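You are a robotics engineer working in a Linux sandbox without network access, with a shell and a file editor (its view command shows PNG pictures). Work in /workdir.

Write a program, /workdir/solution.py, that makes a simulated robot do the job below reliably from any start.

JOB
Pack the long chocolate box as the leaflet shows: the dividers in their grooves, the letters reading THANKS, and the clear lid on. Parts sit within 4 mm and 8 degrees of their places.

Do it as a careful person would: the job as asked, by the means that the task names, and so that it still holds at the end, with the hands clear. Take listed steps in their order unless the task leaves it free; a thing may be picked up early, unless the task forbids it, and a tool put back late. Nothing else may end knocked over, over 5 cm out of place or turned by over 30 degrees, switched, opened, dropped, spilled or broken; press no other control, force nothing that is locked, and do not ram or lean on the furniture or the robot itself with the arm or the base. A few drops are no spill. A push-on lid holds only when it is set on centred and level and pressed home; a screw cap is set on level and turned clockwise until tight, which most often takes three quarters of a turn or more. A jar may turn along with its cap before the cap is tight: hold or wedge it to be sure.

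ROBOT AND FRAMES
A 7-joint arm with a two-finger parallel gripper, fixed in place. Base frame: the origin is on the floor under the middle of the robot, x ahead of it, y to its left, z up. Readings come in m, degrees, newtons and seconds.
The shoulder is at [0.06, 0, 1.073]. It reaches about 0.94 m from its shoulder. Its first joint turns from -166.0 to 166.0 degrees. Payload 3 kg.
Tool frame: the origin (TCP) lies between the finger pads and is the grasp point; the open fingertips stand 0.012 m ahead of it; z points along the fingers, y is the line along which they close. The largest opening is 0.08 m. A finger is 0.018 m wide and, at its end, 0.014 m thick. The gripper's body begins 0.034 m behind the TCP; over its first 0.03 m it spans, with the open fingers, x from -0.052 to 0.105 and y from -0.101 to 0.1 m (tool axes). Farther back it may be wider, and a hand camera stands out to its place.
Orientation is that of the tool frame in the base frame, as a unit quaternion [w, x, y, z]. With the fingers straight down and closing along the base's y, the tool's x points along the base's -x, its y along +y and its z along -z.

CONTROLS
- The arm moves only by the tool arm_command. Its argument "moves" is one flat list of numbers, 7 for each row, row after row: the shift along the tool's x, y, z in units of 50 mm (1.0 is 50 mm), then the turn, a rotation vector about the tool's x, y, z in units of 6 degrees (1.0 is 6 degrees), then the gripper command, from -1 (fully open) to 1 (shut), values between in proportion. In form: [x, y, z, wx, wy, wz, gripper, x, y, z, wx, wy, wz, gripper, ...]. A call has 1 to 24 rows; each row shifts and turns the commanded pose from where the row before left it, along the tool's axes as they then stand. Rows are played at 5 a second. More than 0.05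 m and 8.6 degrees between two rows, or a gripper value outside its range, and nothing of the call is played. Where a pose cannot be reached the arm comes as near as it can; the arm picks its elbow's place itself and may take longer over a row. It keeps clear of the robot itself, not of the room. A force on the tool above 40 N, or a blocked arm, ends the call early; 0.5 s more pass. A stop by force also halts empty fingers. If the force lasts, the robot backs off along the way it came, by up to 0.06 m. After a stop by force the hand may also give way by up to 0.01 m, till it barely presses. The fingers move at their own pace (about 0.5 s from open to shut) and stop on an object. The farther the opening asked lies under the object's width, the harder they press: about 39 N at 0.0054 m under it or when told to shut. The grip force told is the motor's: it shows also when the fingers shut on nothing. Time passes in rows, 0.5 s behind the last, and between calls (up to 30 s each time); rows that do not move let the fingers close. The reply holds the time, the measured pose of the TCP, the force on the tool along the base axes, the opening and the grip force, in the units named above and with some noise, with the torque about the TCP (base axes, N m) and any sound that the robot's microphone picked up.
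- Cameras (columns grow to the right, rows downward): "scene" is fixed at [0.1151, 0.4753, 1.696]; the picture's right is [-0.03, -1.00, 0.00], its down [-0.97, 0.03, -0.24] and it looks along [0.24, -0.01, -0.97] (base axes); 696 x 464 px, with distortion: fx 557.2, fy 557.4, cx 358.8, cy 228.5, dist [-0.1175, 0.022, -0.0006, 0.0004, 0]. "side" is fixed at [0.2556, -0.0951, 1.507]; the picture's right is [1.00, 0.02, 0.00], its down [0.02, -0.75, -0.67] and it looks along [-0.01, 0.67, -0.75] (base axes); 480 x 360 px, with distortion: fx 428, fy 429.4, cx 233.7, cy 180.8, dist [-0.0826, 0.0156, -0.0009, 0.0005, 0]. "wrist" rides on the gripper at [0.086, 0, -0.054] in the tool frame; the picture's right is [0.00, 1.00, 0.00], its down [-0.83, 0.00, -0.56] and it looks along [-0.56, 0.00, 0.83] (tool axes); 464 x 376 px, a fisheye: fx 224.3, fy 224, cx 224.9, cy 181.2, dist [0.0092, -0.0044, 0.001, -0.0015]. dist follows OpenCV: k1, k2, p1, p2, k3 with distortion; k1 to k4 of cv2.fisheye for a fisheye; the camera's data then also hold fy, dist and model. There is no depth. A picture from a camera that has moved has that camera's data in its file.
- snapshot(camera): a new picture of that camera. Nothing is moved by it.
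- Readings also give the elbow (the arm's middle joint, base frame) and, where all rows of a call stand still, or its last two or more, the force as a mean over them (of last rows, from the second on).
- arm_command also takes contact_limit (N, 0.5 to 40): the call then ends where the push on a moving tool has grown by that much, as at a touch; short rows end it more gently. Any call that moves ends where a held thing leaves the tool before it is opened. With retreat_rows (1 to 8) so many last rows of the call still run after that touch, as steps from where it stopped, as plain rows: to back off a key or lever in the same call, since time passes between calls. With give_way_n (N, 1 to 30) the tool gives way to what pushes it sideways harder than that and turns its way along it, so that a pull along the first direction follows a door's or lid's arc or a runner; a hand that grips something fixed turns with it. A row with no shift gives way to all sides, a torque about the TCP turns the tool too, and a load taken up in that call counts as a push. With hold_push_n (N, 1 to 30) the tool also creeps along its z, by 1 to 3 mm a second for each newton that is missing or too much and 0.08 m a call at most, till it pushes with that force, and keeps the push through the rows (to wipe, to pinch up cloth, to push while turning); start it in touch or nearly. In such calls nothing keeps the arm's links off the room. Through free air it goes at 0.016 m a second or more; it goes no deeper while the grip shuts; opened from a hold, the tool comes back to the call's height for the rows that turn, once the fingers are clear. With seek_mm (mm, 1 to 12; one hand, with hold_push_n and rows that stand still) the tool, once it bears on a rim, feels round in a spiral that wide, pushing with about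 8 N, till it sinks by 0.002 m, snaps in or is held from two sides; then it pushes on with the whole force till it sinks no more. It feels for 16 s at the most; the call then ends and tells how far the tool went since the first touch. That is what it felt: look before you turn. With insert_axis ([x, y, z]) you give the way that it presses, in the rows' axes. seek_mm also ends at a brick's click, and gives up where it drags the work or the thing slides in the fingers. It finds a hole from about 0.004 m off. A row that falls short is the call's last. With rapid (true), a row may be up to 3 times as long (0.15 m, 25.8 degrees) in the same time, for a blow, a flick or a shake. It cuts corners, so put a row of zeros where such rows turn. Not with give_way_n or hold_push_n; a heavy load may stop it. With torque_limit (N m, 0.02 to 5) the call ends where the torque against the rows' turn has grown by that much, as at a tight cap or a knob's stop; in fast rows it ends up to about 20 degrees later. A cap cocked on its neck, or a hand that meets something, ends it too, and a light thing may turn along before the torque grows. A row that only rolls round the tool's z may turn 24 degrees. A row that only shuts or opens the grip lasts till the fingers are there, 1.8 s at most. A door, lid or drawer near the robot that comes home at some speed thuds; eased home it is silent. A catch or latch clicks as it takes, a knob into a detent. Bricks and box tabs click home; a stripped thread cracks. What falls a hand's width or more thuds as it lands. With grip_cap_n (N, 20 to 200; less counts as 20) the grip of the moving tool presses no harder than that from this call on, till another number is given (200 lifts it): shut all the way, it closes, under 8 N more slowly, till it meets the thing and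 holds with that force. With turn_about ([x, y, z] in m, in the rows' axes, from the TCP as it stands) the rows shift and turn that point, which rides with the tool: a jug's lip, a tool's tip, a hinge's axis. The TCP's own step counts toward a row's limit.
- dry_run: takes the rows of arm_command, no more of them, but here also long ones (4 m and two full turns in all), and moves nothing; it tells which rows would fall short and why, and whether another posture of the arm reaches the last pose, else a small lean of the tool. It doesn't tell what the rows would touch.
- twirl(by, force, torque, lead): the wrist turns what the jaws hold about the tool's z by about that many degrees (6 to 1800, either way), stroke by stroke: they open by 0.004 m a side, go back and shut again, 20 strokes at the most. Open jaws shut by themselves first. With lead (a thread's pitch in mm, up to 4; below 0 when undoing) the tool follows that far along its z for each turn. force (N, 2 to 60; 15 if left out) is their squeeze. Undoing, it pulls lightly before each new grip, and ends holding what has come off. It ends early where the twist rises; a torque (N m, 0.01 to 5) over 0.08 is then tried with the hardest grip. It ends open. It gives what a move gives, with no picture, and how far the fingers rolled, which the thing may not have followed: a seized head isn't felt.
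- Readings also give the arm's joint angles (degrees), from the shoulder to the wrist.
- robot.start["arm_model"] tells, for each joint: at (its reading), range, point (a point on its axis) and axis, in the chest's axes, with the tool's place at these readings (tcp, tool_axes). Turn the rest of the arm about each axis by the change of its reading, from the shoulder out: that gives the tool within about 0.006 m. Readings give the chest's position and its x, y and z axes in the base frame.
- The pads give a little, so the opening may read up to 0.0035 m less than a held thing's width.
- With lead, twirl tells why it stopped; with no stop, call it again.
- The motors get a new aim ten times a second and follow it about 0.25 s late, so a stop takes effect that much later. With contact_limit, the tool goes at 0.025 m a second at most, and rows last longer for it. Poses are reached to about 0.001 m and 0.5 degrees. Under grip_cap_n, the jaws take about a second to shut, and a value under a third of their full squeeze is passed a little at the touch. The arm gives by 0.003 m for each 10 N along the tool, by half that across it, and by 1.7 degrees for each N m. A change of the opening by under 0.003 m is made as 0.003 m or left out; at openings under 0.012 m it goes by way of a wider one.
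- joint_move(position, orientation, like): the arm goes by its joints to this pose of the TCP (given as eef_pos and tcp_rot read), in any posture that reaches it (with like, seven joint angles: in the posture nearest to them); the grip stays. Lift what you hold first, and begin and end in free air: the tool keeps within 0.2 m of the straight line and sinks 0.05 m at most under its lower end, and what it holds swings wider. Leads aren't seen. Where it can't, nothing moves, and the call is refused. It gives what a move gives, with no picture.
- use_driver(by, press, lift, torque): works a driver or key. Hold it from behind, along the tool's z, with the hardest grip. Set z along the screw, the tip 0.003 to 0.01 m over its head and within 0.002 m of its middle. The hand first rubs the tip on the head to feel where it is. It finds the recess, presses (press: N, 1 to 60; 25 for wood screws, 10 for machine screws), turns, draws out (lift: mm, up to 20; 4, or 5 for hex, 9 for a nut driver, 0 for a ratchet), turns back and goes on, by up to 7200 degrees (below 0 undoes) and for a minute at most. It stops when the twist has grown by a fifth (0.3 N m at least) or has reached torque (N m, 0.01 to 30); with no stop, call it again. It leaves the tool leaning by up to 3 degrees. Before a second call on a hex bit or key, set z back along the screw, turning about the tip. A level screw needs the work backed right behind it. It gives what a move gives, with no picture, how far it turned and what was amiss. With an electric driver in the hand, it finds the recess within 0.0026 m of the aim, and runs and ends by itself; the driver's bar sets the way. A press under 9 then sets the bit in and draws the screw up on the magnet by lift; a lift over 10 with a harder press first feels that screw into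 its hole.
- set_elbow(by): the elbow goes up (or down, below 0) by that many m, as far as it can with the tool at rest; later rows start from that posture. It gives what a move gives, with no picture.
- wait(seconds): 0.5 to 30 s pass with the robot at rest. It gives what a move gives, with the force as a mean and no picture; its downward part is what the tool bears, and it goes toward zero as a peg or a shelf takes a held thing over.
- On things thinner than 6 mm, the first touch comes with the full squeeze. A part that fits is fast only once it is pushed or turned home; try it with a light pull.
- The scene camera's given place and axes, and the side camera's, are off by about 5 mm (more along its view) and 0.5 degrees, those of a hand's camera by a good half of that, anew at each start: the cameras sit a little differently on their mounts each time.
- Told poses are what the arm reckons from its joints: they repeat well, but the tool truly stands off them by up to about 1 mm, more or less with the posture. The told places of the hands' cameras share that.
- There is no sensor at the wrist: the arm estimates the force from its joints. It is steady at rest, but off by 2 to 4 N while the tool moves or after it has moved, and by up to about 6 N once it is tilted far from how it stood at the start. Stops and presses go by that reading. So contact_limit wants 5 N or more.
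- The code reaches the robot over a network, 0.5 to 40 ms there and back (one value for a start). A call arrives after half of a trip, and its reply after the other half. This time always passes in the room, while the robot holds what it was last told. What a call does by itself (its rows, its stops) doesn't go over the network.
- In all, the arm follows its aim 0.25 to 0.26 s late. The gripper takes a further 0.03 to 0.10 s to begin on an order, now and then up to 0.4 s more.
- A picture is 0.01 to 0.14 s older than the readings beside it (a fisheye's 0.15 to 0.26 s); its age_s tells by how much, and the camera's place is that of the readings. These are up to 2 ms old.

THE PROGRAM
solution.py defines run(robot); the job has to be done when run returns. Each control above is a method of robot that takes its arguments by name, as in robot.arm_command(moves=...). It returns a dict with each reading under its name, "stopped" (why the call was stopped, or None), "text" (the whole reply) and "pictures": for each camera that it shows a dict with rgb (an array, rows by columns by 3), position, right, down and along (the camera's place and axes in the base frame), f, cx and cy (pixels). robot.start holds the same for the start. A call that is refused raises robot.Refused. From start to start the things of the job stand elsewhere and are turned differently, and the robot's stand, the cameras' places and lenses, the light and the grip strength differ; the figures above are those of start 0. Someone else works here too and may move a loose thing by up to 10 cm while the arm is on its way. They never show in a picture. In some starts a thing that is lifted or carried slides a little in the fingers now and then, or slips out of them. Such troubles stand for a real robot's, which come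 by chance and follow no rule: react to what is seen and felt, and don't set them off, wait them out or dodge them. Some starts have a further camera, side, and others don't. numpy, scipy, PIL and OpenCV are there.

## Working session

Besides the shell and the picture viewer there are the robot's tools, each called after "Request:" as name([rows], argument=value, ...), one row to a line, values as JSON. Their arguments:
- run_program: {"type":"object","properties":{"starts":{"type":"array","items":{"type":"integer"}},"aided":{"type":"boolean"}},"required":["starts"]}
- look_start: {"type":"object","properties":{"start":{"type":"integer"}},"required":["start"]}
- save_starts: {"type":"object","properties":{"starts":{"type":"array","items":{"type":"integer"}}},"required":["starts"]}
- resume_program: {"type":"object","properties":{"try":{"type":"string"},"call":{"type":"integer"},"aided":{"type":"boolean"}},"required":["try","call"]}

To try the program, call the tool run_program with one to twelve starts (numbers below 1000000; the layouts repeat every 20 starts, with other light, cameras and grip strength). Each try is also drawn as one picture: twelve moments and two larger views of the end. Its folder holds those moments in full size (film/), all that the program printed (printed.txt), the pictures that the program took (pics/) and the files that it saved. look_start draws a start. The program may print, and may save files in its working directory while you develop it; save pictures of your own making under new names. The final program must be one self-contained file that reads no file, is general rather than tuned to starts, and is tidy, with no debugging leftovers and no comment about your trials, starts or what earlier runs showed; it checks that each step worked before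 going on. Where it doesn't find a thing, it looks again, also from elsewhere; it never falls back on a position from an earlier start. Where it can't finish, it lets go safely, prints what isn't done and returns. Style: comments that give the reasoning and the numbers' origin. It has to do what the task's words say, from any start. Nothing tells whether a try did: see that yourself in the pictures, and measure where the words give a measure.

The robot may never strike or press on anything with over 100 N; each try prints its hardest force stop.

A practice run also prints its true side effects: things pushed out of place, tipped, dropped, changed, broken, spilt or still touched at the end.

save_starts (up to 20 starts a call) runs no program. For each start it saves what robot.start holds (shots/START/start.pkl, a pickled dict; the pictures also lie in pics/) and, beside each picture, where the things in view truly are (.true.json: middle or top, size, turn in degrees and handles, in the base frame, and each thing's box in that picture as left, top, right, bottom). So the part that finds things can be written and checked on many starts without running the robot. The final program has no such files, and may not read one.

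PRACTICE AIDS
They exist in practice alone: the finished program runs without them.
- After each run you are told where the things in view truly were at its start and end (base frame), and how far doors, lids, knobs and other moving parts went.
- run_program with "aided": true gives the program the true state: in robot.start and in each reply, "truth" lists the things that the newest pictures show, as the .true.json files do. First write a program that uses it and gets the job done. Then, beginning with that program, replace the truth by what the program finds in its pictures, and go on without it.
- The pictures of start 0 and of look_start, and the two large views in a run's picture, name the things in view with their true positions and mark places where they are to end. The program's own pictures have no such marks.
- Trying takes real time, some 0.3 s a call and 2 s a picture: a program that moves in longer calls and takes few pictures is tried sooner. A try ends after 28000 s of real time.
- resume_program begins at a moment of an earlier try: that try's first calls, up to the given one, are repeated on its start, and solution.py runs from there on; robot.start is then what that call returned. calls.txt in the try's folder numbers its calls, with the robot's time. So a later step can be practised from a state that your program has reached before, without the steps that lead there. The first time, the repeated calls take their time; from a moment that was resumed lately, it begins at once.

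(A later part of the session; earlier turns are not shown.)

```bash
cd /workdir && cat src/h_pack.py | head -420
```

```text
# ------------------------------------------------------------------------------------------ job

TOUCH = 9               # N; less than 8 is mistaken for a contact when the arm changes direction


def wiggle(first, last, swings):
    """Steps from one to another, each put off the straight way by a swing (x, y)."""
    return np.linspace(first, last, len(swings)) + np.pad(swings, ((0, 0), (0, 4)))


# The parts have less play than the arm and the camera together can be off by. So each is tipped,
# one corner goes in first with room to spare, and nudges its wall while the part is levelled: that
# leaves all the play to the other side. Where that doesn't help, the part is wiggled as it passes
# the rim, 14 mm over the floor; the lagging arm makes about two thirds of each swing.
# Given are the first corner and the steps of its way, as shifts from its place and turns about itself.
WAYS_IN = dict(
    # 0.5 mm of play to each wall, and 1 mm to each side of a groove. The nudge goes on while the
    # second end passes the rim, faster than the arm's jitter, so that the touch is never lost.
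    divider=((-CARD[0], 0, -CARD[2]),
             [(1.5, 0, 18, 0, -12, 0),
              *wiggle((1.5, 0, 15.5, 0, -12, 0), (1.5, 0, 11.5, 0, -12, 0), [(0, y) for y in (2, -2, 2, -2, 1)]),
              (1.5, 0, 10, 0, -12, 0), (-0.8, 0, 10, 0, -10, 0), (-4.3, 0, 10, 0, -2.5, 0), (-4.3, 0, 8, 0, -1, 0),
              (-4, 0, 1, 0, 0, 0)]),
    # 1.75 mm to each divider, whose top is 26 mm up, and 1.5 mm to each wall.
    letter=((-LETTER[0], 0, -LETTER[2]),
            [(1.5, 0, 30, 0, -10, 0), (1.5, 0, 23, 0, -10, 0), (-1.2, 0, 22.5, 0, -9, 0), (-1.2, 0, 21.5, 0, 0, 0),
             *wiggle((0, 0, 15.5, 0, 0, 0), (0, 0, 12, 0, 0, 0), [(-1, 1.6), (-1, -1.6), (1, -1.6), (1, 1.6)] * 2),
             (0, 0, 10, 0, 0, 0), (0, 0, 1, 0, 0, 0)]),
    # About 1 mm all round the walls; it is levelled first across the box and then along it.
    lid=(-LID, [(-1.8, -1.8, 18, 6, -3, 0), (-1.8, -1.8, 11, 6, -3, 0), (1.5, 1.5, 10.8, 6, -3, 0),
                (1.5, 1.5, 10.5, 0, -3, 0), (1.5, 0.8, 10, 0, 0, 0), (0.5, 0.3, 6, 0, 0, 0), (0.5, 0.3, 0, 0, 0, 0)]))
ENDS = (0, 180)         # which end goes in first: that away from the camera, or that towards it


def way_in(kind, place, grip, end):
    """The tool's poses on the way into a place."""
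    corner, steps = WAYS_IN[kind]
    tool = place @ inv(grip)
    pivot = nearest_way(place, tool) @ turn(z=end) @ shift(*corner)
    return [pivot @ step(numbers) @ inv(pivot) @ tool for numbers in steps]


def from_above(top, depth, pitch=0):
    """The tool's pose in a part's frame, closing along its y, with the fingertips reaching `depth`
    below its top."""
    tips = 12 * np.cos(np.radians(pitch)) + 9 * abs(np.sin(np.radians(pitch)))
    return shift(z=top - depth + tips) @ DOWN @ turn(y=pitch)


# The hand is tipped where it has to reach far or keep clear of something.
CARD_HOLDS = [from_above(CARD[2], 15, pitch) for pitch in (0, 10, -10, 20, -15)]
FLIPS = (turn(), turn(x=180), turn(y=180), turn(z=180))     # a divider looks the same after each


def resting_face(where):
    """The turn of a part's frame that has its z most nearly up."""
    faces = (turn(), turn(x=180), turn(x=90), turn(x=-90), turn(y=90), turn(y=-90))
    return max(faces, key=lambda face: (where @ face)[2, 2])


def tipping_moves(where):
    """Ways to tip a letter that lies on its side or face over its edge: the hold, and the hand's
    pitch on letting go. Those that begin with the hand nearly upright come first."""
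    resting, moves = resting_face(where), []
    top = np.abs(resting[:3, 2]) @ LETTER
    for (first, last), spin in product(((-18, 45), (-10, 48), (45, -18), (38, -20)), range(0, 360, 90)):
        frame = resting @ turn(z=spin)
        side = 1 if tilt_of(where) > 135 else frame[2, 0]       # 1 where the strokes face the camera
        if side * np.sign(last) > 0.9 and tilt_of(where @ resting) < 20:
            moves.append((frame @ from_above(top, 18, first), last))
    return moves


def carrying_moves(where):
    """Like tipping_moves, but the letter is only carried off. The last resorts, for a tight spot,
    take it by its corners, by its very top, or with the hand aslant."""
    level, top, moves = inv(where) @ levelled(where @ resting_face(where)), np.abs(where[2, :3]) @ LETTER, []
    for spin, depth, pitch, roll in product(range(0, 360, 15), (top + 1, 12, 7),
                                            (0, 10, -10, 17, -17, -23, 30, 40), (0, 15, -15)):
        hold = level @ turn(z=spin) @ from_above(top, depth, pitch) @ turn(x=roll)
        twist = np.degrees(np.arccos(min(np.abs(hold[:3, 1]).max(), 1)))        # between the pads and its faces
        if depth > 7 or twist < 20:
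            moves.append((abs(pitch) + abs(roll) + 2.5 * twist - depth + 100 * (depth == 7), (hold, pitch)))
    return [move for _, move in sorted(moves, key=lambda move: move[0])]


def standing(card):
    """A divider's pose once it has tipped from its lower corner onto its long edge, on the table."""
    corner = np.array([-np.sign(card[2, 0]), 0, -1]) * CARD
    return flat(*apply(card, corner)[:2], heading_of(card)) @ shift(*-corner)


def span(name, hold):
    """A part's width between the pads."""
    return 2 * np.abs(hold[:3, 1]) @ half_size(name)


def effort(pick, put):
    """Less is better: little turning of the wrist, well away from its stops."""
    a, b = polar(pick)[3], polar(put)[3]
    return abs(a - b) + abs(a - 230) / 2 + abs(b - 230) / 2


def in_place(where, place):
    """Whether a part sits within the 4 mm and 8 degrees that the job allows."""
    miss = six_of(inv(place) @ where)
    return np.linalg.norm(miss[:3]) < 4 and np.linalg.norm(miss[3:]) < 8


class Packer(Workplace):
    """The steps of the job. Each may be begun again after a trouble, with or without its part in hand."""

    def __init__(self, robot):
        super().__init__(robot)
        self.hold = None            # how the last part was taken
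        self.origin = None          # and where from
        self.jolted = False         # whether it has since been pushed against something
        self.rack_home = None       # once the rack has been drawn away: the hold, and where it stood
        self.lid_astray = False     # whether the lid may lie otherwise than level on the table
        self.doubts = set()         # the parts that were put in, but did not show in their places

    # -- taking and putting

    def can_put(self, kind, place, grip, opening, *gone, ends=ENDS):
        ways = (way_in(kind, place, grip, end) for end in ends)
        return any(all(self.feasible(way[i], opening, 'box', *gone) for i in (0, 2, -1)) for way in ways)

    def plan_hold(self, kind, name, part, holds, openings, places):
        """Of the holds (tool poses in the part's frame) and their mirror images, the first with
        which the part can be both taken and put into one of the places; or None."""
        for hold in holds:
            plans = [(effort(part @ way, place @ way), way) for way in (hold, turn(z=180) @ hold)
                     if self.feasible(part @ way, openings[0], name)
                     for place in places if self.can_put(kind, place, inv(way), openings[1], name)]
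            if plans:
                return min(plans, key=lambda plan: plan[0])[1]
        return None

    def descend(self, name, tool, grazing=False):
        """With `grazing`, the fingertips are meant to touch what the part lies on, so they go slowly."""
        stride, short = (0.6, 3.2) if grazing else (5, 2)
        self.arm.move(hover(tool), raised(tool, 24))
        if not self.arm.move(tool, stride=stride, touch=TOUCH) and distance(self.arm.tool, tool) > short:
            self.lift()
            raise Trouble(f'the fingers met something on the way to the {name}')

    def pick(self, name, part, hold, grazing=False):
        self.descend(name, part @ hold, grazing)
        self.take(name, part, hold)

    def take(self, name, part, hold):
        """Shut the fingers; they have to stop on the part's width, less the 3.5 mm that the pads may
        give. A part that is taken by its corners may turn till its faces meet the pads."""
        arm, opening = self.arm, self.arm.opening
        least = 2 * half_size(name)[np.abs(hold[:3, 1]) > 0.45].min()
        arm.set_opening(0)
        if not max(least - 3.5, EMPTY) < arm.width < span(name, hold) + 1.5:
            self.release(opening)
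            raise Trouble(f'the fingers did not get the {name}')
        # The pads bring the part to their middle and square to themselves.
        planned, measured = inv(hold), inv(arm.tool) @ part
        self.held, self.grip = name, shift(*(measured - planned)[:3, 3] * (1, 0, 1)) @ planned
        self.hold, self.origin, self.jolted = hold, part, False
        self.parts.pop(name, None)

    def lift(self):
        self.arm.move(hover(self.arm.tool), stride=15)

    def release(self, opening, *onward):
        self.arm.set_opening(opening)
        self.held = None
        if onward:
            self.arm.move(*onward, stride=4, touch=TOUCH)
        self.lift()

    def lower(self, wheres):
        """Carry the held part to the first of these poses that there is a way to, the last bit
        gently and only till it touches; returns that pose."""
        for where in wheres:
            tool = where @ inv(self.grip)
            with suppress(NoWay):
                self.go([hover(tool)])
                self.arm.move(raised(tool, 14))
                self.arm.move(tool, stride=3, touch=TOUCH)
                return where
        raise NoWay(f'there is no free way to set the {self.held} down')

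    def set_down(self, wheres, opening):
        self.parts[self.held] = self.lower(wheres)
        self.release(opening)

    def check_grip(self, view, x=1.2, z=2.5):
        """Measure the held part again, given how far it may have slid along the pads in x and z.
        Unless it is jolted, it only slides down. Returns whether it showed clearly."""
        view, guess = copy.copy(view), view.tool @ self.grip
        sigma = (x, 0.5, z, 0.2, 0.7, 0.4)
        view.hand = [] if self.held == 'divider' else view.hand[:len(hand_blocks(0))]
        if self.held == 'lid':
            where, share = fit_lid(view, guess, sigma)
        elif self.held == 'divider':    # its one corner can't tell a turn from a slide
            where, share = fit_held_card(view, guess, np.multiply(sigma, (0.5, 1, 1, 1, 0, 1)))
        else:                           # from one guess alone, a stroke may be taken for its neighbour
            sigma = np.multiply(sigma, (1, 1, 1, 1, 4, 1) if self.jolted else (0.25, 1, 1, 1, 0.5, 1))
            where, share = best_of(fit(letter_model(self.held), [view], raised(guess, -slide), sigma)
                                   for slide in (0, 4, 8))
        if share < (0.8 if self.held == 'divider' else 0.55):
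            return False
        self.grip = inv(view.tool) @ where
        return True

    def insert(self, kind, place_in, either_way, opening, ends=ENDS):
        """Put the held part into its place, which `place_in` gives for a pose of the box, and let go."""
        arm, place = self.arm, place_in(self.parts['box'])
        ways = [way for way in both_ways(place)[:1 + either_way] if self.can_put(kind, way, self.grip, opening)]
        if not ways:
            raise Trouble(f'the place for the {self.held} is out of reach')
        place = min(ways, key=lambda way: effort(arm.tool, way @ inv(self.grip)))
        for aside in (0, 25, -25):      # another background may show the held part better
            view = self.look_over(place @ inv(self.grip), aside)
            place = nearest_way(place_in(self.refit('box', view)), place)
            if self.check_grip(view):
                break
        end = next((end for end in ends if self.can_put(kind, place, self.grip, opening, ends=[end])
                    and arm.accepts(way_in(kind, place, self.grip, end))), None)
        if end is None:
            raise Trouble(f'the arm cannot tip the {self.held} into its place')
        over = way_in(kind, place, self.grip, end)[0]
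        arm.move(raised(over, max(CARRY_HEIGHT - over[2, 3], 10)), raised(over, 10))
        arm.move(raised(over, 2))
        # From here the box is seen as the part was, so that the errors of the camera's mount cancel.
        place = nearest_way(place_in(self.refit('box', self.look())), place)
        way = way_in(kind, place, self.grip, end)
        if kind == 'letter':        # the fingertips have to stay over the rim
            tips = apply(way[-1], finger_points(opening))[:, 2].min() - self.parts['box'][2, 3]
            way[-1] = raised(way[-1], max(RIM + 1 - tips, 0))
        if not arm.move(*way, stride=2, touch=TOUCH) and distance(arm.tool, way[-1]) > 2.5:
            self.jolted = True
            self.lift()
            raise Trouble(f'the {self.held} did not go in')
        self.release(opening)
        # The box has gone along with the nudge.
        self.parts['box'] = levelled(shift(*(way[-1] @ self.grip - place)[:2, 3]) @ self.parts['box'])

    def shows(self, model, place_in, least):
        """Whether the part that was just let go shows in its place, from one side or the other."""
        tool = self.arm.tool
        for aside in (35, -35):
            view = self.look_over(raised(tool, -20), aside)
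            box = self.refit('box', view)
            where, share = fit(model, [view], place_in(box), (1.2, 1.2, 1.2, 2, 2, 1.5), BOX.at(box), 5)
            if share > least and in_place(where, place_in(box)):
                return True
        return False

    def needs_redoing(self, label, shown):
        """A part that doesn't show in its place is put in anew, but only once: the doubt may be the camera's."""
        redo = not shown and label not in self.doubts
        (self.doubts.discard if shown else self.doubts.add)(label)
        return redo

    def take_out(self, name, place):
        """Take the last part out again, as it was let go. The step then has to begin anew."""
        origin, self.parts[name] = self.origin, place
        hold = min((shift(z=2) @ way @ self.hold for way in both_ways(np.eye(4))),
                   key=lambda hold: effort(self.arm.tool, place @ hold))
        self.go([hover(place @ hold)])
        self.pick(name, place, hold)
        self.origin = origin
        self.lift()
        raise Trouble(f'the {name} did not show in its place')

    # -- sliding

    def plan_slide(self, name, lots, opening, serves):
        """For the rack or the lid: a hold from the first lot that has one, and the shortest free way
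        over the table to a pose that serves."""
        self.survey()
        start, half = self.parts[name], half_size(name)
        vacated = self.table.chart.covered(start, half[0] + 15, half[1] + 15)
        others, shell = self.others(name), Block(-half, half).surface(10)
        lots = [[hold for hold in holds if self.feasible(start @ hold, opening, name)] for holds in lots]
        steps = [0, 15, -15, 30, -30, 45, -45, 60, -60, 80, -80, 110, -110, 150, -150]
        changes = sorted(product(steps, steps, (0, 12, -12, 24, -24)), key=lambda c: np.hypot(*c[:2]) + abs(c[2]))
        for holds, (x, y, angle) in product(lots, changes[1:]):
            # Fingers that stand beside a part can only push it ahead of them.
            holds = [hold for hold in holds
                     if abs(hold[1, 3]) < half[1] or -np.sign(hold[1, 3]) * y >= 2 * abs(x) + abs(angle)]
            way = [start @ flat(share * x, share * y, share * angle) for share in (0.25, 0.5, 0.75, 1)]
            # It has to serve even if the part stays a little behind.
            if (holds and all(block.gap(apply(at, shell)).min() > 4 for at in way for block in others)
                    and serves(way[-2]) and serves(way[-1])
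                    and all(self.table.bare_share(at, *half[:2], vacated) > 0.95 for at in way)):
                for hold in holds:
                    if all(self.feasible(at @ hold, opening, name) for at in way):
                        return hold, way
        raise Trouble(f'there is no room to slide the {name}')

    def slide_rack(self, hold, goal):
        """Take the rack by its plate and draw it over the table."""
        self.arm.set_opening(74)
        rack = self.refit('rack', self.look_over(self.parts['rack'] @ hold))
        self.pick('rack', rack, hold)
        try:
            self.arm.move(raised(flat(*goal[:2, 3], heading_of(goal), rack[2, 3]) @ hold, 0.5), stride=4, touch=TOUCH)
        finally:
            self.parts['rack'] = levelled(self.arm.tool @ self.grip)
            self.release(74)

    def slide_lid(self):
        """Draw the lid away from the leaflet with the fingers behind its far side or, where there is
        no room for them, on its top. From 3 mm off they come 5 mm nearer: the arm gives by the rest."""
        sides = list(product((0, -10, -17), (90, -90)))
        behind = [turn(z=spin) @ shift(-LID[1] - 12) @ from_above(LID[2], 12, pitch) for pitch, spin in sides]
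        on_top = [turn(z=spin) @ from_above(LID[2], -3, pitch) for pitch, spin in sides[:4]]
        hold, way = self.plan_slide('lid', (behind, on_top), 50, lambda lid: self.plan_lid(lid) is not None)
        nearer = shift(y=-5 * np.sign(hold[1, 3])) if abs(hold[1, 3]) > LID[1] else shift(z=-5)
        self.arm.set_opening(50)
        lid = self.refit('lid', self.look_over(self.parts['lid'] @ hold))
        self.descend('lid', lid @ hold)
        way = [flat(*at[:2, 3], heading_of(at), lid[2, 3]) for at in way]
        self.arm.move(*(at @ nearer @ hold for at in (lid, *way)), way[-1] @ hold, stride=4)
        self.parts['lid'] = way[-1]
        self.lift()

    # -- dividers

    def plan_divider(self, rack, source, index):
        places = both_ways(groove(self.parts['box'], index))
        return self.plan_hold('divider', 'rack', slot(rack, source), CARD_HOLDS, (14, 14), places)

    def fetch_divider(self, index):
        """Take the nearest divider; if it is too far off or under the leaflet, draw the rack nearer."""
        source = min(self.slots, key=lambda i: polar(slot(self.parts['rack'], i))[0])
        if self.plan_divider(self.parts['rack'], source, index) is None:
            holds = [flat(0, y, spin) @ from_above(2 * PLATE[2], 7) for y in (0, 45, -45, 75, -75) for spin in (90, -90)]
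            hold, way = self.plan_slide('rack', [holds], 74, lambda rack: all(
                self.plan_divider(rack, i, index) is not None for i in self.slots))
            self.rack_home = self.rack_home or (hold, self.parts['rack'])
            self.slide_rack(hold, way[-1])
        hold = self.plan_divider(self.parts['rack'], source, index)
        if hold is None:
            raise Trouble('no divider is in reach')
        self.arm.set_opening(14)
        rack = self.refit('rack', self.look_over(slot(self.parts['rack'], source) @ hold))
        self.pick('divider', slot(rack, source), hold)
        self.slots.remove(source)
        self.lift()

    def regrip_divider(self, index):
        """Let the divider drop onto its long edge on the table, between loosened fingers, and take
        it anew. That tells how deep it sits between them, and a picture tells the rest."""
        arm, places = self.arm, both_ways(groove(self.parts['box'], index))
        hold = max(CARD_HOLDS, key=lambda hold: any(self.can_put('divider', place, inv(hold), 14) for place in places))
        self.grip = max((self.grip @ flip for flip in FLIPS), key=lambda grip: np.trace((grip @ hold)[:3, :3]))
        card = arm.tool @ self.grip
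        heading = heading_of(card @ turn(z=90)) - 90 - azimuth(card[:3, 3])
        # From a corner it falls onto the long edge, as long as that rises by less than 56 degrees.
        drops = (flat(*spot, azimuth(spot) + heading + angle) @ turn(y=slope) for slope, spot, angle in product(
            (0, 20, -20, 40, -40), self.free_spots('divider', card[:2, 3]), (0, 40, -40, 80, -80)))
        drops = (raised(drop, 2 - apply(drop, SIGNS * CARD)[:, 2].min()) for drop in drops)
        stand = standing(self.lower(drop for drop in drops if self.feasible(drop @ inv(self.grip), 14)
                                    and self.feasible(standing(drop) @ hold, 14)))
        tumbled = abs(self.origin[2, 2]) < 0.9
        arm.set_opening(7)
        arm.move(stand @ hold, stride=3, touch=TOUCH)
        self.take('divider', stand, hold)
        arm.move(raised(arm.tool, 20), stride=15)
        if not self.check_grip(self.look(), x=6, z=0.3) and tumbled:
            self.put_back()
            raise Trouble('the divider did not show between the fingers')

    def plan_by_faces(self, card):
        """For a fallen divider that stands or leans steeply: the upright pose that the closing fingers
        bring it to, the hold and their opening; or None."""
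        lean = np.degrees(np.arctan2(card[2, 1], np.hypot(*card[:2, 1])))
        corners = apply(card, SIGNS * CARD * (1, 0, 1))
        foot = flat(*corners[corners[:, 2].argmin(), :2], heading_of(card @ turn(z=90)) - 90, corners[:, 2].min())
        upright = foot @ turn(x=-lean) @ inv(foot) @ card
        top = apply(upright, SIGNS * CARD)[:, 2].max()
        opening = 16 + 2 * (top - foot[2, 3]) * abs(card[2, 1])
        for depth, pitch, along, spin in product((13, 9, 6), (0, 15, -15, 30), (0, 10, -10), (0, 180)):
            tool = flat(*upright[:2, 3], heading_of(foot) + spin) @ shift(along) @ from_above(top, depth, pitch)
            if (abs(lean) < 40 and top - depth < corners[:, 2].max() - 4
                    and all(self.feasible(tool, width, 'divider') for width in (opening, 2))):
                return upright, inv(upright) @ tool, opening
        return None

    def edge_holds(self, card):
        """The free holds from edge to edge, with a corner of the fingertips near the card's rim. With
        each comes a turn of the card's frame that has x between the fingers and z towards that rim."""
        for flip in [flip @ quarter for quarter in (turn(), turn(y=90)) for flip in FLIPS]:
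            frame, rim = card @ flip, np.abs(flip[:3, 2]) @ CARD
            hinge, rise = frame[:3, 0], frame[2, 2]
            if abs(hinge[2]) > 0.5 or rise < -0.15:
                continue
            ahead = np.cross(hinge, (0, 0, 1)) / np.hypot(*hinge[:2])
            axes = np.column_stack([ahead, hinge, np.cross(ahead, hinge)])
            width = 2 * np.abs(flip[:3, 0]) @ CARD
            pitches = (25, -15, 35, -22, 10, 2, -2)
            for pitch, inset in (*product(pitches, (8, 4)), *product(pitches, (15, 22))):
                # Where the card lies flat, the corner comes right down on what it lies on.
                for depth in (1.8,) if rise < 0.15 else (4, 1.8):
                    corner = raised(pose(apply(frame, (0, 0, rim - inset)), axes), -depth)
                    tool = corner @ DOWN @ turn(y=pitch) @ shift(9 * np.sign(pitch), 0, -12)
                    if all(self.feasible(raised(tool, 3), width + more, 'divider') for more in (12, 0)):
                        yield flip, inv(card) @ tool
                        break

    def edge_moves(self, card, rests, by_sides=False):
        """The holds by its ends, or also by its long sides, that bring a divider to one of these
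        resting poses; each with that pose."""
        holds = [(flip, hold) for flip, hold in self.edge_holds(card) if by_sides or abs(flip[0, 0]) > 0.5]
        for rest in rests:
            moves = ((hold, way @ inv(flip)) for way in both_ways(rest) for flip, hold in holds)
            yield from islice(((hold, goal) for hold, goal in moves
                               if tilt_of(goal @ hold @ DOWN) < 55 and self.feasible(goal @ hold, 50, 'divider')), 1)

    def leaning_rests(self, card):
        """Against the rack's plate, clear of its frames and at 27 degrees: a steeper divider slides off."""
```

```bash
cd /workdir && sed -n 420,740p src/h_pack.py
```

```text
        """Against the rack's plate, clear of its frames and at 27 degrees: a steeper divider slides off."""
        sides = [turn(z=side) @ shift(along, PLATE[0]) for side in (90, -90) for along in (18, -18, 54, -54)]
        for spot in sides + [turn(z=end) @ shift(0, PLATE[1]) for end in (0, 180)]:
            edge = raised(self.parts['rack'] @ spot, 2 * PLATE[2] + 1.5)
            if distance(edge, card) > 20 and self.table.bare_share(edge @ shift(y=22), 20, 8) > 0.7:
                yield edge @ turn(x=63) @ shift(0, CARD[1], -8.5)

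    def plan_by_edges(self, card):
        """This near the table the hand can tip by some 70 degrees: too little to stand a lying divider
        up at once. So it is first leaned on the rack, and before that, if need be, laid elsewhere.
        Returns the next hold and the pose to let go in, or None."""
        spots = [flat(*spot, azimuth(spot) + spin) for spot in self.free_spots('divider', card[:2, 3])
                 for spin in range(0, 360, 30)]
        upright, lying = [raised(spot, CARD[2] + 0.5) for spot in spots], [raised(spot, 6) @ turn(x=90) for spot in spots]
        leaning = [rest for rest in self.leaning_rests(card) if any(self.edge_moves(rest, upright))]
        detours = ((hold, goal) for hold, goal in islice(self.edge_moves(card, lying, by_sides=True), 30)
                   if any(self.edge_moves(raised(goal, -5), leaning)))
        return next(chain(self.edge_moves(card, upright), self.edge_moves(card, leaning), detours), None)

    def fetch_fallen_divider(self):
        """Unless it has fallen home. Only one that lies too flat to be taken by its faces is taken by its edges."""
        for _ in range(5):
            self.arm.set_opening(80)
            card = self.measure_divider(self.origin)
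            if self.tick_off(card):
                return
            plan = self.plan_by_faces(card)
            if plan:
                upright, hold, opening = plan
                self.arm.set_opening(opening)
                self.go([hover(upright @ hold)])
                self.pick('divider', upright, hold)
                self.jolted = True
                self.lift()
                return
            plan = self.plan_by_edges(card)
            if plan is None:
                raise Trouble('there is no way to take the fallen divider')
            hold, goal = plan
            self.arm.set_opening(span('divider', hold) + 12)
            self.go([hover(card @ hold)])
            self.pick('divider', card, hold, grazing=True)
            self.lift()
            self.set_down([goal], span('divider', hold) + 12)
        raise Trouble('the fallen divider could not be stood up')

    def tick_off(self, card):
        """If a measured divider sits in a groove or a slot, note that; returns whether it does."""
        for (filled, index, place), flip in product(self.empty_seats(), FLIPS):
            if in_place(card @ flip, place):
                filled.add(index)
                del self.parts['divider']
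                return True
        return False

    def place_divider(self, index):
        if 'divider' in self.parts:
            self.fetch_fallen_divider()
        if index in self.grooves:
            return
        if not self.held:
            self.fetch_divider(index)
        if self.jolted:
            self.regrip_divider(index)
        # With the ends taking turns, one nudge makes up for the other.
        self.insert('divider', partial(groove, index=index), True, 14, ENDS[::-1] if index % 2 else ENDS)
        # It counts as a stray one till it has been seen in its groove, from both sides.
        tool, self.parts['divider'] = raised(self.arm.tool, -20), groove(self.parts['box'], index)
        views = [self.look_over(tool, aside) for aside in (45, -45)]
        place = groove(self.refit('box', views[-1]), index)
        card, score = best_of(improve(self.clues_in(views), seat_guesses(place)))
        if score < 0.16 or not self.tick_off(card):
            raise Trouble('the divider did not show in its groove')

    # -- letters

    def plan_letter(self, letter, where):
        """A hold across the letter's height, so that the fingers come down over the box's walls and
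        not on the dividers; or None."""
        if tilt_of(where) > 40:
            return None
        places = both_ways(cell(self.parts['box'], letter))[:1 + (letter in TWO_WAY)]
        holds = [from_above(LETTER[2], 11, pitch) for pitch in (0, 10, -10, 20, -20)]
        return self.plan_hold('letter', letter, where, holds, (42, 38), places)

    def free_spots(self, name, near):
        """Bare places on the table to put a part down, the nearest first."""
        spots = self.table.open_spots(45)
        points = np.column_stack([spots, np.full(len(spots), 5)])
        spots = spots[np.min([block.gap(points) for block in self.others(name)], 0) > 50]
        radius = np.linalg.norm(spots - SHOULDER[:2], axis=1)
        picked = []
        for spot in spots[np.argsort(np.linalg.norm(spots - near, axis=1) + 2 * np.abs(radius - 480).clip(120))]:
            if all(np.linalg.norm(spot - other) > 55 for other in picked):
                picked.append(spot)
        return picked[:14]

    def can_take(self, name, where, hold):
        return all(self.feasible(where @ hold, span(name, hold) + more, name) for more in (12, -4))

    def can_go_on(self, letter, drop):
        """Whether a letter that is let go like this can then go into the box or be tipped."""
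        face = resting_face(drop)
        rest = flat(*drop[:2, 3], heading_of(drop @ face), np.abs(face[:3, 2]) @ LETTER) @ inv(face)
        return (self.plan_letter(letter, rest) is not None
                or any(self.can_take(letter, rest, hold) for hold, _ in tipping_moves(rest)))

    def letter_drops(self, letter, hold, pitch, spin, spots):
        """Poses to let go of a letter in, with the hand at that pitch and as near that spin as may be."""
        for spot, heading in product(spots, sorted(range(100, 380, 30), key=lambda heading: abs(heading - spin))):
            drop = flat(*spot, azimuth(spot) + heading) @ DOWN @ turn(y=pitch) @ pose(axes=hold[:3, :3].T)
            drop = raised(drop, 0.7 - foot_of(drop))
            if self.feasible(drop @ hold, 54, letter) and self.can_go_on(letter, drop):
                yield drop

    def plan_shift(self, letter, where):
        """For a letter that can't go straight into the box: a hold, and some poses to let go of it in."""
        spots = self.free_spots(letter, where[:2, 3])
        for hold, pitch in tipping_moves(where) + carrying_moves(where):
            if self.can_take(letter, where, hold):
                drops = list(islice(self.letter_drops(letter, hold, pitch, polar(where @ hold)[3], spots), 20))
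                if drops:
                    return hold, drops
        raise Trouble(f'there is no way to take the {letter}')

    def take_letter(self, letter, where, read, hold):
        self.arm.set_opening(span(letter, hold) + 12)
        view, aloft = self.look_over(where @ hold), self.aloft(where)
        if aloft:
            view.be_picky(letter)
        sigma = np.where(np.abs(where[2, :3]) > 0.7, 0.3, 1.5)      # it can't have moved up or down
        seen, share = fit(letter_model(letter, read), [view], where, (*sigma, *(0.6 / sigma)),
                          self.blocks('box', 'rack', 'leaflet'), 6)
        if share < (0.3 if aloft else 0.5):
            raise Missing(letter)
        self.pick(letter, seen, hold)
        self.jolted = tilt_of(seen) % 90 > 5        # a propped letter's tilt is only roughly known
        self.lift()

    def fetch_letter(self, letter):
        for _ in range(5):
            self.arm.set_opening(80)
            where, read = self.measure_letter(letter)
            hold = self.plan_letter(letter, where) if read and not self.aloft(where) else None
            if hold is not None:
                self.take_letter(letter, where, read, hold)
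                return
            hold, drops = self.plan_shift(letter, where)
            self.take_letter(letter, where, read, hold)
            self.set_down(drops, 54)
        raise Trouble(f'the {letter} could not be turned up')

    def place_letter(self, letter):
        place_in = partial(cell, letter=letter)
        if letter not in self.cells:
            if not self.held:
                self.fetch_letter(letter)
            self.insert('letter', place_in, letter in TWO_WAY, 38)
            self.cells.add(letter)
        if self.needs_redoing(f'the letter {letter}', self.shows(Model(stroke_edges(letter)), place_in, 0.7)):
            self.cells.remove(letter)
            self.take_out(letter, place_in(self.parts['box']))

    # -- lid

    def plan_lid(self, lid):
        holds = [from_above(LID[2], 16, pitch) for pitch in (0, 10, -10)]
        return self.plan_hold('lid', 'lid', lid, holds, (60, 62), both_ways(lid_seat(self.parts['box'])))

    def fetch_lid(self):
        if self.plan_lid(self.parts['lid']) is None:
            self.slide_lid()
        hold = self.plan_lid(self.parts['lid'])
        self.arm.set_opening(60)
        lid = self.refit('lid', self.look_over(self.parts['lid'] @ hold))
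        self.pick('lid', lid, hold)
        self.lift()

    def plan_righting(self, lid):
        """For a fallen lid: a hold, a bare place to let go of it in, and the hand's way on from there.
        The wide hand can roll by 35 degrees this near the table. So a lid on its side or back is set
        on its edge like that, and the upper finger then tips it over onto the next face."""
        face = resting_face(lid)
        roll = 35 * (round(face[2, 1]) or face[2, 2] < 0)
        edge = turn(x=roll) @ inv(face)
        edge = raised(edge, np.abs(edge[2, :3]) @ LID + 0.5)
        spots = [flat(*spot, azimuth(spot) + spin) for spot in self.free_spots('lid', lid[:2, 3])
                 for spin in range(0, 360, 15)]
        spots = [spot for spot in spots if self.table.bare_share(spot, LID[0] + 10, 40 + abs(roll)) > 0.98]
        for lean, pitch, spin in product((0, 10, -10, 20, -20, 30, -30), (0, 10, -10), (0, 180)):
            square = face @ turn(z=spin) @ from_above(np.abs(face[:3, 2]) @ LID, 12 if roll else 18, pitch)
            for spot in spots if self.can_take('lid', lid, turn(x=lean) @ square) else ():
                tools = [spot @ shift(0, -1.3 * on * roll, 5 * on) @ edge @ square for on in (0, 1)]
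                if all(self.feasible(tool, span('lid', square) + 12, 'lid') for tool in tools):
                    return turn(x=lean) @ square, square, spot @ edge, tools[1]
        raise Trouble('there is no way to take the fallen lid')

    def right_lid(self):
        """Stand a lid that has fallen, or sits askew on the box, on the table again."""
        for _ in range(5):
            self.arm.set_opening(80)
            lid = self.measure_lid()
            if tilt_of(lid) < 3 and lid[2, 3] < LID[2] + 3:
                self.parts['lid'], self.lid_astray = flat(*lid[:2, 3], heading_of(lid), LID[2]), False
                return
            self.survey()
            self.parts['lid'] = lid
            hold, square, goal, onward = self.plan_righting(lid)
            self.arm.set_opening(span('lid', hold) + 12)
            self.go([hover(lid @ hold)])
            self.pick('lid', lid, hold)
            self.grip = inv(square)
            self.lift()
            self.parts['lid'] = self.lower([goal])
            self.release(span('lid', square) + 12, onward)
        raise Trouble('the lid could not be turned up')

    def place_lid(self):
        if not self.held:
            if self.lid_astray:
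                self.right_lid()
            self.fetch_lid()
        self.insert('lid', lid_seat, True, 62)
        self.parts['lid'], self.lid_astray = lid_seat(self.parts['box']), True
        if self.needs_redoing('the lid', self.closed()):
            raise Trouble('the lid did not show in its place')

    def closed(self):
        """Whether the lid shows in its place, with the word under it. The box's walls can't be
        made out through the lid, so the letters tell where the box is."""
        box = self.parts['box']
        for back in (60, 30):
            view = self.look_from(box @ flat(0, 0, spin, 115) @ shift(-back) @ DOWN for spin in (90, -90, 0, 180))
            offsets = []
            for letter in WORD:
                where, share = fit(Model(stroke_edges(letter)), [view], cell(box, letter), (2, 2, 1, 1, 1, 2), reach=6)
                if share > 0.7:
                    offsets.append((where - cell(box, letter))[:3, 3])
            if len(offsets) > 3:        # glare or the ribbon may hide one or two
                seat = lid_seat(shift(*np.mean(offsets, 0)[:2]) @ box)
                lid, share = fit_lid(view, seat, (2, 2, 2, 1, 1, 1))
                if share > 0.5 and in_place(lid, seat):
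                    return True
        return False

    # -- the whole

    def put_back(self):
        """Set the held part down where it came from or, failing that, on what is right under it."""
        opening = span(self.held, self.hold) + 12
        try:
            self.set_down([raised(self.origin, 1)], opening)
        except NoWay:
            self.arm.move(raised(self.arm.tool, 15 - self.arm.tool[2, 3]), stride=3, touch=TOUCH)
            self.parts[self.held] = levelled(self.arm.tool @ self.grip)
            self.release(opening)

    def recover(self, trouble):
        """Find out how things stand after a trouble."""
        name = self.held
        if isinstance(trouble, Missing):
            self.search(trouble.name)
        elif name and isinstance(trouble, Slipped):
            self.parts[name] = flat(*self.arm.tool[:2, 3], heading_of(self.arm.tool @ self.grip), half_size(name)[2])
            self.release(span(name, self.hold) + 12)
            self.lid_astray = name == 'lid'
            if name in WORD:
                self.search(name)
        elif name == 'divider' and span(name, self.hold) < 2 * CARD[2] - 5:
            self.jolted = True      # held by its faces, it can be taken anew without being let go
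        elif name:
            self.put_back()

    def attempt(self, action, *arguments):
        """Begin a step again after each trouble, a few times; returns whether it was done."""
        last = None
        for _ in range(10):
            try:
                if last:
                    self.recover(last)
                action(*arguments)
                return True
            except Trouble as trouble:
                print(f'Trouble: {trouble}.')
                last = trouble
        self.let_go()
        return False

    def let_go(self):
        with suppress(Trouble):
            if self.held and self.arm.width > EMPTY:
                self.put_back()
        with suppress(Trouble):
            self.release(self.arm.width + 12)

    def pack(self):
        """Each stage has to be complete before the next; returns what is not done."""
        if not self.attempt(self.survey):
            return ['anything, since the parts were not found']
        divided = all(self.attempt(self.place_divider, index) for index in range(5))
        undone = [f'divider {i + 1}' for i in range(5) if i not in self.grooves]
        if self.rack_home and not self.attempt(self.slide_rack, *self.rack_home):
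            undone.append('the rack back where it stood')
        # A letter that is hemmed in by others gets a second turn.
        for letter in 2 * WORD if divided else ():
            if letter not in self.cells:
                self.attempt(self.place_letter, letter)
        undone += [f'the letter {letter}' for letter in WORD if letter not in self.cells]
        if len(self.cells) < len(WORD) or not self.attempt(self.place_lid):
            undone.append('the lid')
        return undone + [f'the check of {label}' for label in sorted(self.doubts)]


def run(robot):
    undone = Packer(robot).pack()
    print(f'Not done: {", ".join(undone)}.' if undone else 'The box is packed.')
```

```bash
cd /workdir && cat src/g_job.py
```

```text
# ------------------------------------------------------------------------------------ workplace

STEADY = (1.5, 1.5, 0.7, 0.3, 0.3, 0.6)     # how far a standing part seems to move from view to view


def groove(box, index):
    """Where a divider belongs: its length lies across the box."""
    return box @ flat((index - 2) * PITCH, 0, 90, FLOOR + CARD[2])


def slot(rack, index):
    return rack @ shift(0, (index - 2) * 36, 10 + CARD[2])


def cell(box, letter):
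    return box @ shift((WORD.index(letter) - 2.5) * PITCH, 0, FLOOR + LETTER[2])


def lid_seat(box):
    """The lid goes over the walls and stands on the base."""
    return box @ shift(z=FLOOR + LID[2])


def half_size(name):
    return dict(divider=CARD, lid=LID, rack=PLATE).get(name, LETTER)


def both_ways(where):
    return [where, where @ turn(z=180)]


def nearest_way(where, like):
    """Of the two ways round of a symmetric part, the one that is turned most like a given pose."""
    return max(both_ways(where), key=lambda way: way[:3, 0] @ like[:3, 0])


def hover(tool):
    return raised(tool, max(CARRY_HEIGHT + 3 - tool[2, 3], 20))


class Parts(dict):
    """The poses of the things on the table, by name."""

    def __missing__(self, name):
        raise Missing(name)


class Workplace:
    """What is known of the things on the table, and the ways to find out more."""

    def __init__(self, robot):
        self.robot, self.arm, self.mount, self.parts = robot, Arm(robot), MOUNT, Parts()
        self.grooves, self.cells, self.slots = set(), set(), set(range(5))      # those that are filled
        self.held = self.grip = None        # the name of the held part, and its pose in the tool frame
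        self.table = None
        self.alarms = []                    # each letter that was not found close up, and where
        # The fixed camera is aimed at the middle of the work.
        scene = robot.start['pictures']['scene']
        eye = np.multiply(scene['position'], 1000) - (0, 0, TABLE_HEIGHT)
        self.centre = (eye - np.multiply(scene['along'], eye[2] / scene['along'][2]))[:2]

    def blocks(self, *names):
        blocks = []
        for name in names:
            where = self.parts.get(name)
            if where is None:
                continue
            if name == 'leaflet':
                blocks += LEAFLET.at(where)
            elif name == 'box':
                blocks += BOX.at(where) + [Block(-CARD, CARD, groove(where, i)) for i in self.grooves]
                blocks += [Block(-LETTER, LETTER, cell(where, letter)) for letter in self.cells]
            elif name == 'rack':
                blocks += RACK.at(where) + [Block(-CARD, CARD, slot(where, i)) for i in self.slots]
            elif name not in WORD:
                blocks.append(Block(-half_size(name), half_size(name), where))
            else:                   # a loose letter, however it may be turned or propped up
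                blocks.append(centred(19, 19, 0, max(35, where[2, 3] + 18), flat(*where[:2, 3], 0)))
        return blocks

    def others(self, *names):
        return self.blocks(*(name for name in self.parts if name not in names))

    def around(self, *worked):
        return Surroundings(self.others('leaflet', *worked), self.blocks('leaflet'), self.blocks(*worked), self.table)

    def held_block(self):
        return self.held and Block(-half_size(self.held), half_size(self.held), self.grip)

    def feasible(self, tool, opening, *worked):
        """Whether the hand can come down to this pose from above."""
        if not (in_reach(tool) and in_reach(hover(tool))):
            return False
        around = self.around(*worked)
        return around.clear(tool, opening) and around.clear(hover(tool), opening)

    def free(self, tool):
        return in_reach(tool) and self.around().clear(tool, self.arm.opening, self.held_block())

    def go(self, tools):
        """Go to the first of these poses that there is a free way to."""
        for tool in filter(self.free, tools):
            for again in (False, True):     # the wrist may flip on the way
                if self.arm.flipped:
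                    self.arm.unflip()
                way = self.arm.way_to(tool, self.around(), self.held_block())
                if not way:
                    break
                self.arm.move(*way)
                if again or not self.arm.flipped:
                    return
        raise NoWay('there is no free way')

    def look(self):
        picture = self.robot.snapshot(camera='wrist')['pictures']['wrist']
        view = View(picture, self.arm.width, self.mount, 1)
        view.balance(table_gain(view, view.tool[:2, 3]))
        if self.held and self.held != 'lid':
            view.hand.append(self.held_block().moved(view.tool).grown(1))
        return view

    def look_from(self, tools):
        self.go(tools)
        return self.look()

    def look_over(self, tool, aside=0):
        """Look at a place with the hand turned as it is to work there. Where there is room, the
        hand stands back, so that the camera looks steeply down and a held part hides nothing."""
        frame = levelled(hover(tool))
        return self.look_from(frame @ shift(-back, side, up) @ inv(frame) @ hover(tool) for side in (aside, 0)
                              for back, up in ((50, 0), (25, 0), (25, 25), (0, 0), (-25, 25)))

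    def viewpoints(self, point, reach, pitches, spins):
        """Poses from which the camera has a point in the middle of its picture, that far away."""
        return [flat(*point[:2], azimuth(point) + spin, point[2]) @ DOWN @ turn(y=pitch)
                @ shift(*-MOUNT[:3, 3] - reach * MOUNT[:3, 2]) for pitch in pitches for spin in spins]

    def survey(self, wide=False):
        """Find everything from high up, where the hand passes over the 265 mm of the leaflet."""
        self.arm.move(raised(self.arm.tool, max(CARRY_HEIGHT - self.arm.tool[2, 3], 0)))
        if 'leaflet' not in self.parts:
            self.arm.move(raised(self.arm.tool, max(310 - self.arm.tool[2, 3], 0)))
        towards = azimuth(self.centre)
        radius = np.clip(np.linalg.norm(self.centre - SHOULDER[:2]) - 30, 380, 600)
        spots = [(170, 0), (0, 0), (-170, 0)] + wide * [(-330, 60), (-110, 120), (110, 120), (330, 60)]
        views = [self.look_from(from_polar(radius - back - more, towards + swing, 310, 180 - swing, 15, 0)
                                for more in (0, 60)) for aside, back in spots for swing in [np.degrees(aside / radius)]]
        if self.mount is MOUNT:
            self.calibrate(views)
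        chart = self.chart_of(views)
        for name in ('box', 'rack', 'lid', *WORD):
            if name != self.held and name not in self.cells:
                self.find(name, chart)

    def chart_of(self, views):
        """The chart of the whole table. The hand mustn't come down before the leaflet is known."""
        chart = Chart(views, self.centre)
        leaflet = find_leaflet(chart)
        self.parts['leaflet'] = self.parts['leaflet'] if leaflet is None else leaflet
        chart.hide(self.blocks('leaflet')[:1])
        self.table = Table(chart)
        return chart

    def find(self, name, chart):
        """Look a part up on a chart; returns whether it is there."""
        taken = np.zeros(chart.xy.shape[:2], bool)
        for other, x, y in (('box', 122, 38), ('rack', 38, 98)):
            if name not in (other, 'box') and other in self.parts:
                taken |= chart.covered(self.parts[other], x, y)
        if name == 'S' and 'lid' in self.parts:     # from afar, the ribbon blurs to its colour
            taken |= chart.covered(self.parts['lid'], 18, 36)
        if name in WORD:
            return self.find_letter(name, chart, taken)
        where = dict(box=find_box, rack=find_rack, lid=find_lid)[name](chart, taken | (self.table.overhang(chart.xy) > 60))
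        if where is not None:
            where[2, 3] = LID[2] * (name == 'lid')      # from afar, heights are off by some mm
            # The slots and cells keep their numbers; at first, the word is to read from the side
            # that the leaflet is read from.
            self.parts[name] = nearest_way(where, self.parts.get(name, self.parts['leaflet']))
        return where is not None

    def find_letter(self, letter, chart, taken):
        """On the table or, after a fall, on the box or the rack. A place that has been a false alarm
        is only tried again when there is no better one."""
        def alarms(place):
            return sum(name == letter and distance(place, other) < 25 for name, other in self.alarms)

        on_table = self.table.overhang(chart.xy) < 15
        places = [flat(*spot, 0, 15) for spot in letter_patches(chart, letter, on_table & ~taken)]
        for view in chart.views:
            view.be_picky(letter)
        places += [flat(*spot, 0, 27) for spot in letter_patches(chart, letter, taken)]
        if places:
            self.parts[letter] = min(places, key=alarms)
        return any(not alarms(place) for place in places)

    def aloft(self, where):
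        """Whether a letter lies on the box or the rack."""
        return min(block.gap((*where[:2, 3], 3)) for block in self.blocks('box', 'rack')) < 8

    def search(self, name):
        """Look for a part around where it was, and failing that on the whole table."""
        if name in self.parts and self.mount is not MOUNT:
            point = self.parts[name][:3, 3]
            with suppress(NoWay):
                views = [self.look_from(self.viewpoints(point, 270, (15, 0, 35), spins))
                         for spins in ((210, 180, 250, 290), (150, 180, 110))]
                chart = Chart(views, point[:2])
                chart.hide(self.blocks('leaflet')[:1])
                if self.find(name, chart):
                    return
        self.survey(wide=True)

    def calibrate(self, views):
        """Find the camera's true place on the hand: seen with the hand turned and tipped in
        different ways, the box has to stay where it is."""
        self.find('box', self.chart_of(views))
        box, views = self.parts['box'], list(views)
        for reach, pitches, spins in ((230, (25, 12, 0), (180, 200, 160)), (190, (0, 25), (110, 130, 150)),
                                      (190, (0, 25), (200, 180, 220)), (190, (25, 0), (290, 260, 230))):
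            with suppress(NoWay):
                views.append(self.look_from(self.viewpoints(box[:3, 3], reach, pitches, spins)))
        fits = [fit(BOX, [view], box, (4, 4, 3, 0.5, 0.5, 1), self.blocks('leaflet'), 12) for view in views]
        good = [(view, where) for view, (where, share) in zip(views, fits) if share > 0.55]
        if len(good) < 5:
            raise Missing('box')
        self.mount, self.parts['box'] = fit_mount(BOX, *zip(*good), flat(*box[:2, 3], heading_of(box)))
        for view in views:
            view.mount = self.mount

    def refit(self, name, view):
        """Measure the box, the rack or the lid again; it has to be about where it was."""
        last, others = self.parts[name], self.others(name, 'lid')
        if name == 'lid':
            where, share = fit_lid(view, flat(*last[:2, 3], heading_of(last), LID[2]), (2, 3, 0.7, 0.3, 0.3, 2), others)
        else:                   # what it holds hides some of its edges, and goes along with it
            model = copy.copy(BOX if name == 'box' else RACK)
            model.blocks = [block.moved(inv(last)) for block in self.blocks(name)]
            where, share = fit(model, [view], flat(*last[:2, 3], heading_of(last)), STEADY, others, 10)
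        if share < 0.58:
            raise Missing(name)
        self.parts[name] = levelled(where)
        return self.parts[name]

    def close_views(self, near):
        """Pictures of a spot from some 140 mm, from one side and the other."""
        # The camera's places; the second lot serves where the leaflet leaves little room.
        lots = ([(35, 55), (35, -55), (100, 50), (100, -50), (15, 0)],
                [(60, 110), (60, -110), (150, 0), (130, 100), (130, -100)])
        spins = np.clip(polar(self.arm.tool)[3], 130, 330), 180, 230, 130, 280, 350
        for spots, pitch, spin in product(lots, (0, 15, 30, -15), spins):
            frame, lean = flat(*near[:2], azimuth(near) + spin, 90), DOWN @ turn(y=pitch)
            tools = list(filter(self.free, (frame @ shift(x - apply(lean, MOUNT[:3, 3])[0], y) @ lean for x, y in spots)))
            for tool in tools if len(tools) > 1 else ():
                with suppress(NoWay):
                    yield self.look_from([tool])

    def measure_letter(self, letter):
        """A loose letter's full pose, from two views or more, and whether its strokes were seen.
        On the box or the rack it is partly hidden, so more views and fewer edges are asked for."""
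        near, aloft, silhouettes = self.parts[letter][:3, 3], self.aloft(self.parts[letter]), []
        blocks = self.blocks('box', 'rack', 'leaflet')
        for count, view in enumerate(islice(self.close_views(near), 7)):
            if aloft:
                view.be_picky(letter)
            silhouette = Silhouette(view, letter, near, blocks)
            if silhouette.found:
                silhouettes.append(silhouette)
                near = silhouette.at_height(27 if aloft else 15)
                if len(silhouettes) > 1 + aloft:
                    where, read, share = letter_pose(letter, silhouettes, near, blocks)
                    if share > 0.55 - 0.1 * aloft and (read or count > 3):
                        self.parts[letter] = where
                        return where, read
            elif count > 1 and not silhouettes:
                break
        self.alarms.append((letter, self.parts[letter]))
        raise Missing(letter)

    def clues_in(self, views):
        """The box's base, the known dividers, the H and the leaflet's picture are golden themselves."""
        box, rack = self.blocks('box'), self.blocks('rack')
        walls, wood = box[1:len(BOX.blocks)], rack[:len(RACK.blocks)]
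        golden = [block for block in box + rack if block not in walls + wood] + self.blocks('H') + self.blocks('leaflet')[:1]
        return [Clues(view, walls + wood + self.blocks(*'TANKS'), golden) for view in views]

    def empty_seats(self):
        """The grooves and slots without a divider: the set that each would join, its index and its pose."""
        return [(filled, index, place_in(self.parts[name], index))
                for filled, place_in, name in ((self.grooves, groove, 'box'), (self.slots, slot, 'rack'))
                for index in range(5) if index not in filled]

    def divider_near(self, near):
        """The likeliest pose of a stray divider around a spot, and its score."""
        views = list(islice(self.close_views(near), 4))
        if not views:
            return pose(near), 0
        for name in ('box', 'rack'):        # fishing for it may have moved them
            if self.blocks(name)[0].gap(near) < 60:
                with suppress(Missing):
                    self.refit(name, views[0])
        clues, box = self.clues_in(views), self.parts['box']
        relief = Relief(self.others('divider', 'leaflet'), near)
        loose = list(relief.settle(improve(clues, loose_guesses(near, relief))))
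        lots = [lot for _, _, place in self.empty_seats() for lot in seat_guesses(place)]
        return best_of(loose + improve(clues, [*lots, *floor_guesses(box)]))

    def measure_divider(self, origin):
        """The pose of the one that fell. It is looked for where it was lost, and then around there,
        first towards where it came from. Chance scores up to 0.19, but so may one deep in the box."""
        last, finds = self.parts['divider'][:3, 3], []
        ring = sorted(last + np.pad(115 * COMPASS[::4], ((0, 0), (0, 1))), key=lambda spot: distance(pose(spot), origin))
        for near in (last, *ring):
            card, score = self.divider_near(near)
            if score > 0.16 and np.linalg.norm((card[:3, 3] - near)[:2]) > 35:      # it shows best from right over it
                card, score = self.divider_near(card[:3, 3])
            finds.append((card, score))
            if score > 0.2:
                break
        card, score = best_of(finds)
        if score < 0.1:
            raise Trouble('the fallen divider is not to be seen')
        self.parts['divider'] = card
        return card

    def measure_lid(self):
        """The lid's full pose, however it has fallen."""
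        near = self.parts['lid'][:3, 3]
        clues = [LidClues(view) for view in islice(self.close_views(near), 4)]
        lid, score = best_of(improve(clues, lid_guesses(clues, near))) if clues else (None, 0)
        if score < 0.25:        # it scores 0.4 and more
            raise Missing('lid')
        self.parts['lid'] = lid
        return lid
```

Request:
resume_program(try="037_start7", call=562, aided=true)

```text
start 7: the program ran to its end; ended at 1015 s after 326 calls; force stops 0; side effects: none; picture: runs/038_start7/film.png
truly, at the start (base frame, m): long chocolate box middle [0.354, 0.545, 0.729], turned -58.0 degrees; card divider middle [0.182, 0.682, 0.743], turned -58.0 degrees; card divider middle [0.213, 0.701, 0.743], turned -58.0 degrees; card divider middle [0.243, 0.72, 0.743], turned -58.0 degrees; card divider middle [0.274, 0.739, 0.743], turned -58.0 degrees; card divider middle [0.304, 0.759, 0.743], turned -58.0 degrees; pink letter chocolate middle [0.225, 0.43, 0.732], turned -144.0 degrees; yellow letter chocolate middle [0.535, 0.49, 0.732], turned 102.0 degrees; green letter chocolate middle [0.338, 0.428, 0.732], turned -175.0 degrees; blue letter chocolate middle [0.528, 0.334, 0.74], turned -166.0 degrees; orange letter chocolate middle [0.219, 0.518, 0.732], turned 149.0 degrees; purple letter chocolate middle [0.301, 0.385, 0.732], turned 110.0 degrees; clear chocolate box lid middle [0.434, 0.622, 0.736], turned -44.0 degrees; setting board middle [0.469, 0.323, 0.724], turned -40.0 degrees; divider rack middle [0.243, 0.72, 0.729], turned -58.0 degrees
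truly, at the end (base frame, m): 
truly, parts that move: top small-parts cabinet drawer slides from 0 (shut) to 315 (open) mm: 0 at the start, 0 to 0 on the way, 0 at the end
GAVE UP
```

```bash
cd /workdir && cat notes.sh; ./notes.sh 038; cat runs/038_start7/printed.txt | head -50; ls runs/038_start7
```

```text
#!/bin/bash
for d in /workdir/runs/$1_*; do echo "== $(basename $d)"; cat $d/notes.txt | grep -v "slipped out" | paste -sd' ' | sed 's/  */ /g; s/done \([0-9A-Za-z]*\) \([0-9]*\)/done\1@\2\n/g; s/Trouble: the /T:/g; s/DROP [a-zA-Z]* \[[^]]*\] call/DROP/g; s/\. / /g; s/\.\]/]/g; s/\.0 / /g'; done
== 038_start7
done22@55
 lid [-34 92 15] 180 pic 16 @68 ([0.8, -1.2, 1.1], 180) lid [-156 -180 16] 180 pic 23 @105 None Trouble: there is no way to take the fallen lid lid [-157 -180 14] 180 pic 30 @128 None Trouble: there is no way to take the fallen lid lid [-156 -179 15] 179 pic 37 @151 None Trouble: there is no way to take the fallen lid lid [-157 -179 15] 180 pic 44 @174 None Trouble: there is no way to take the fallen lid lid [-157 -179 14] 180 pic 51 @197 None Trouble: there is no way to take the fallen lid lid [-157 -180 14] 180 pic 58 @220 None Trouble: there is no way to take the fallen lid lid [-156 -180 15] 180 pic 65 @243 None Trouble: there is no way to take the fallen lid lid [-156 -181 15] 180 pic 72 @266 None Trouble: there is no way to take the fallen lid lid [-156 -179 15] 179 pic 79 @289 None Trouble: there is no way to take the fallen lid lid [-156 -180 15] 180 pic 86 @312 None Trouble: there is no way to take the fallen lid.
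GAVE UP
calls.txt
data.pkl
film
film.png
fits.pkl
notes.txt
pics
printed.txt
solution.py
state.pkl
trace.txt
truth.pkl
```

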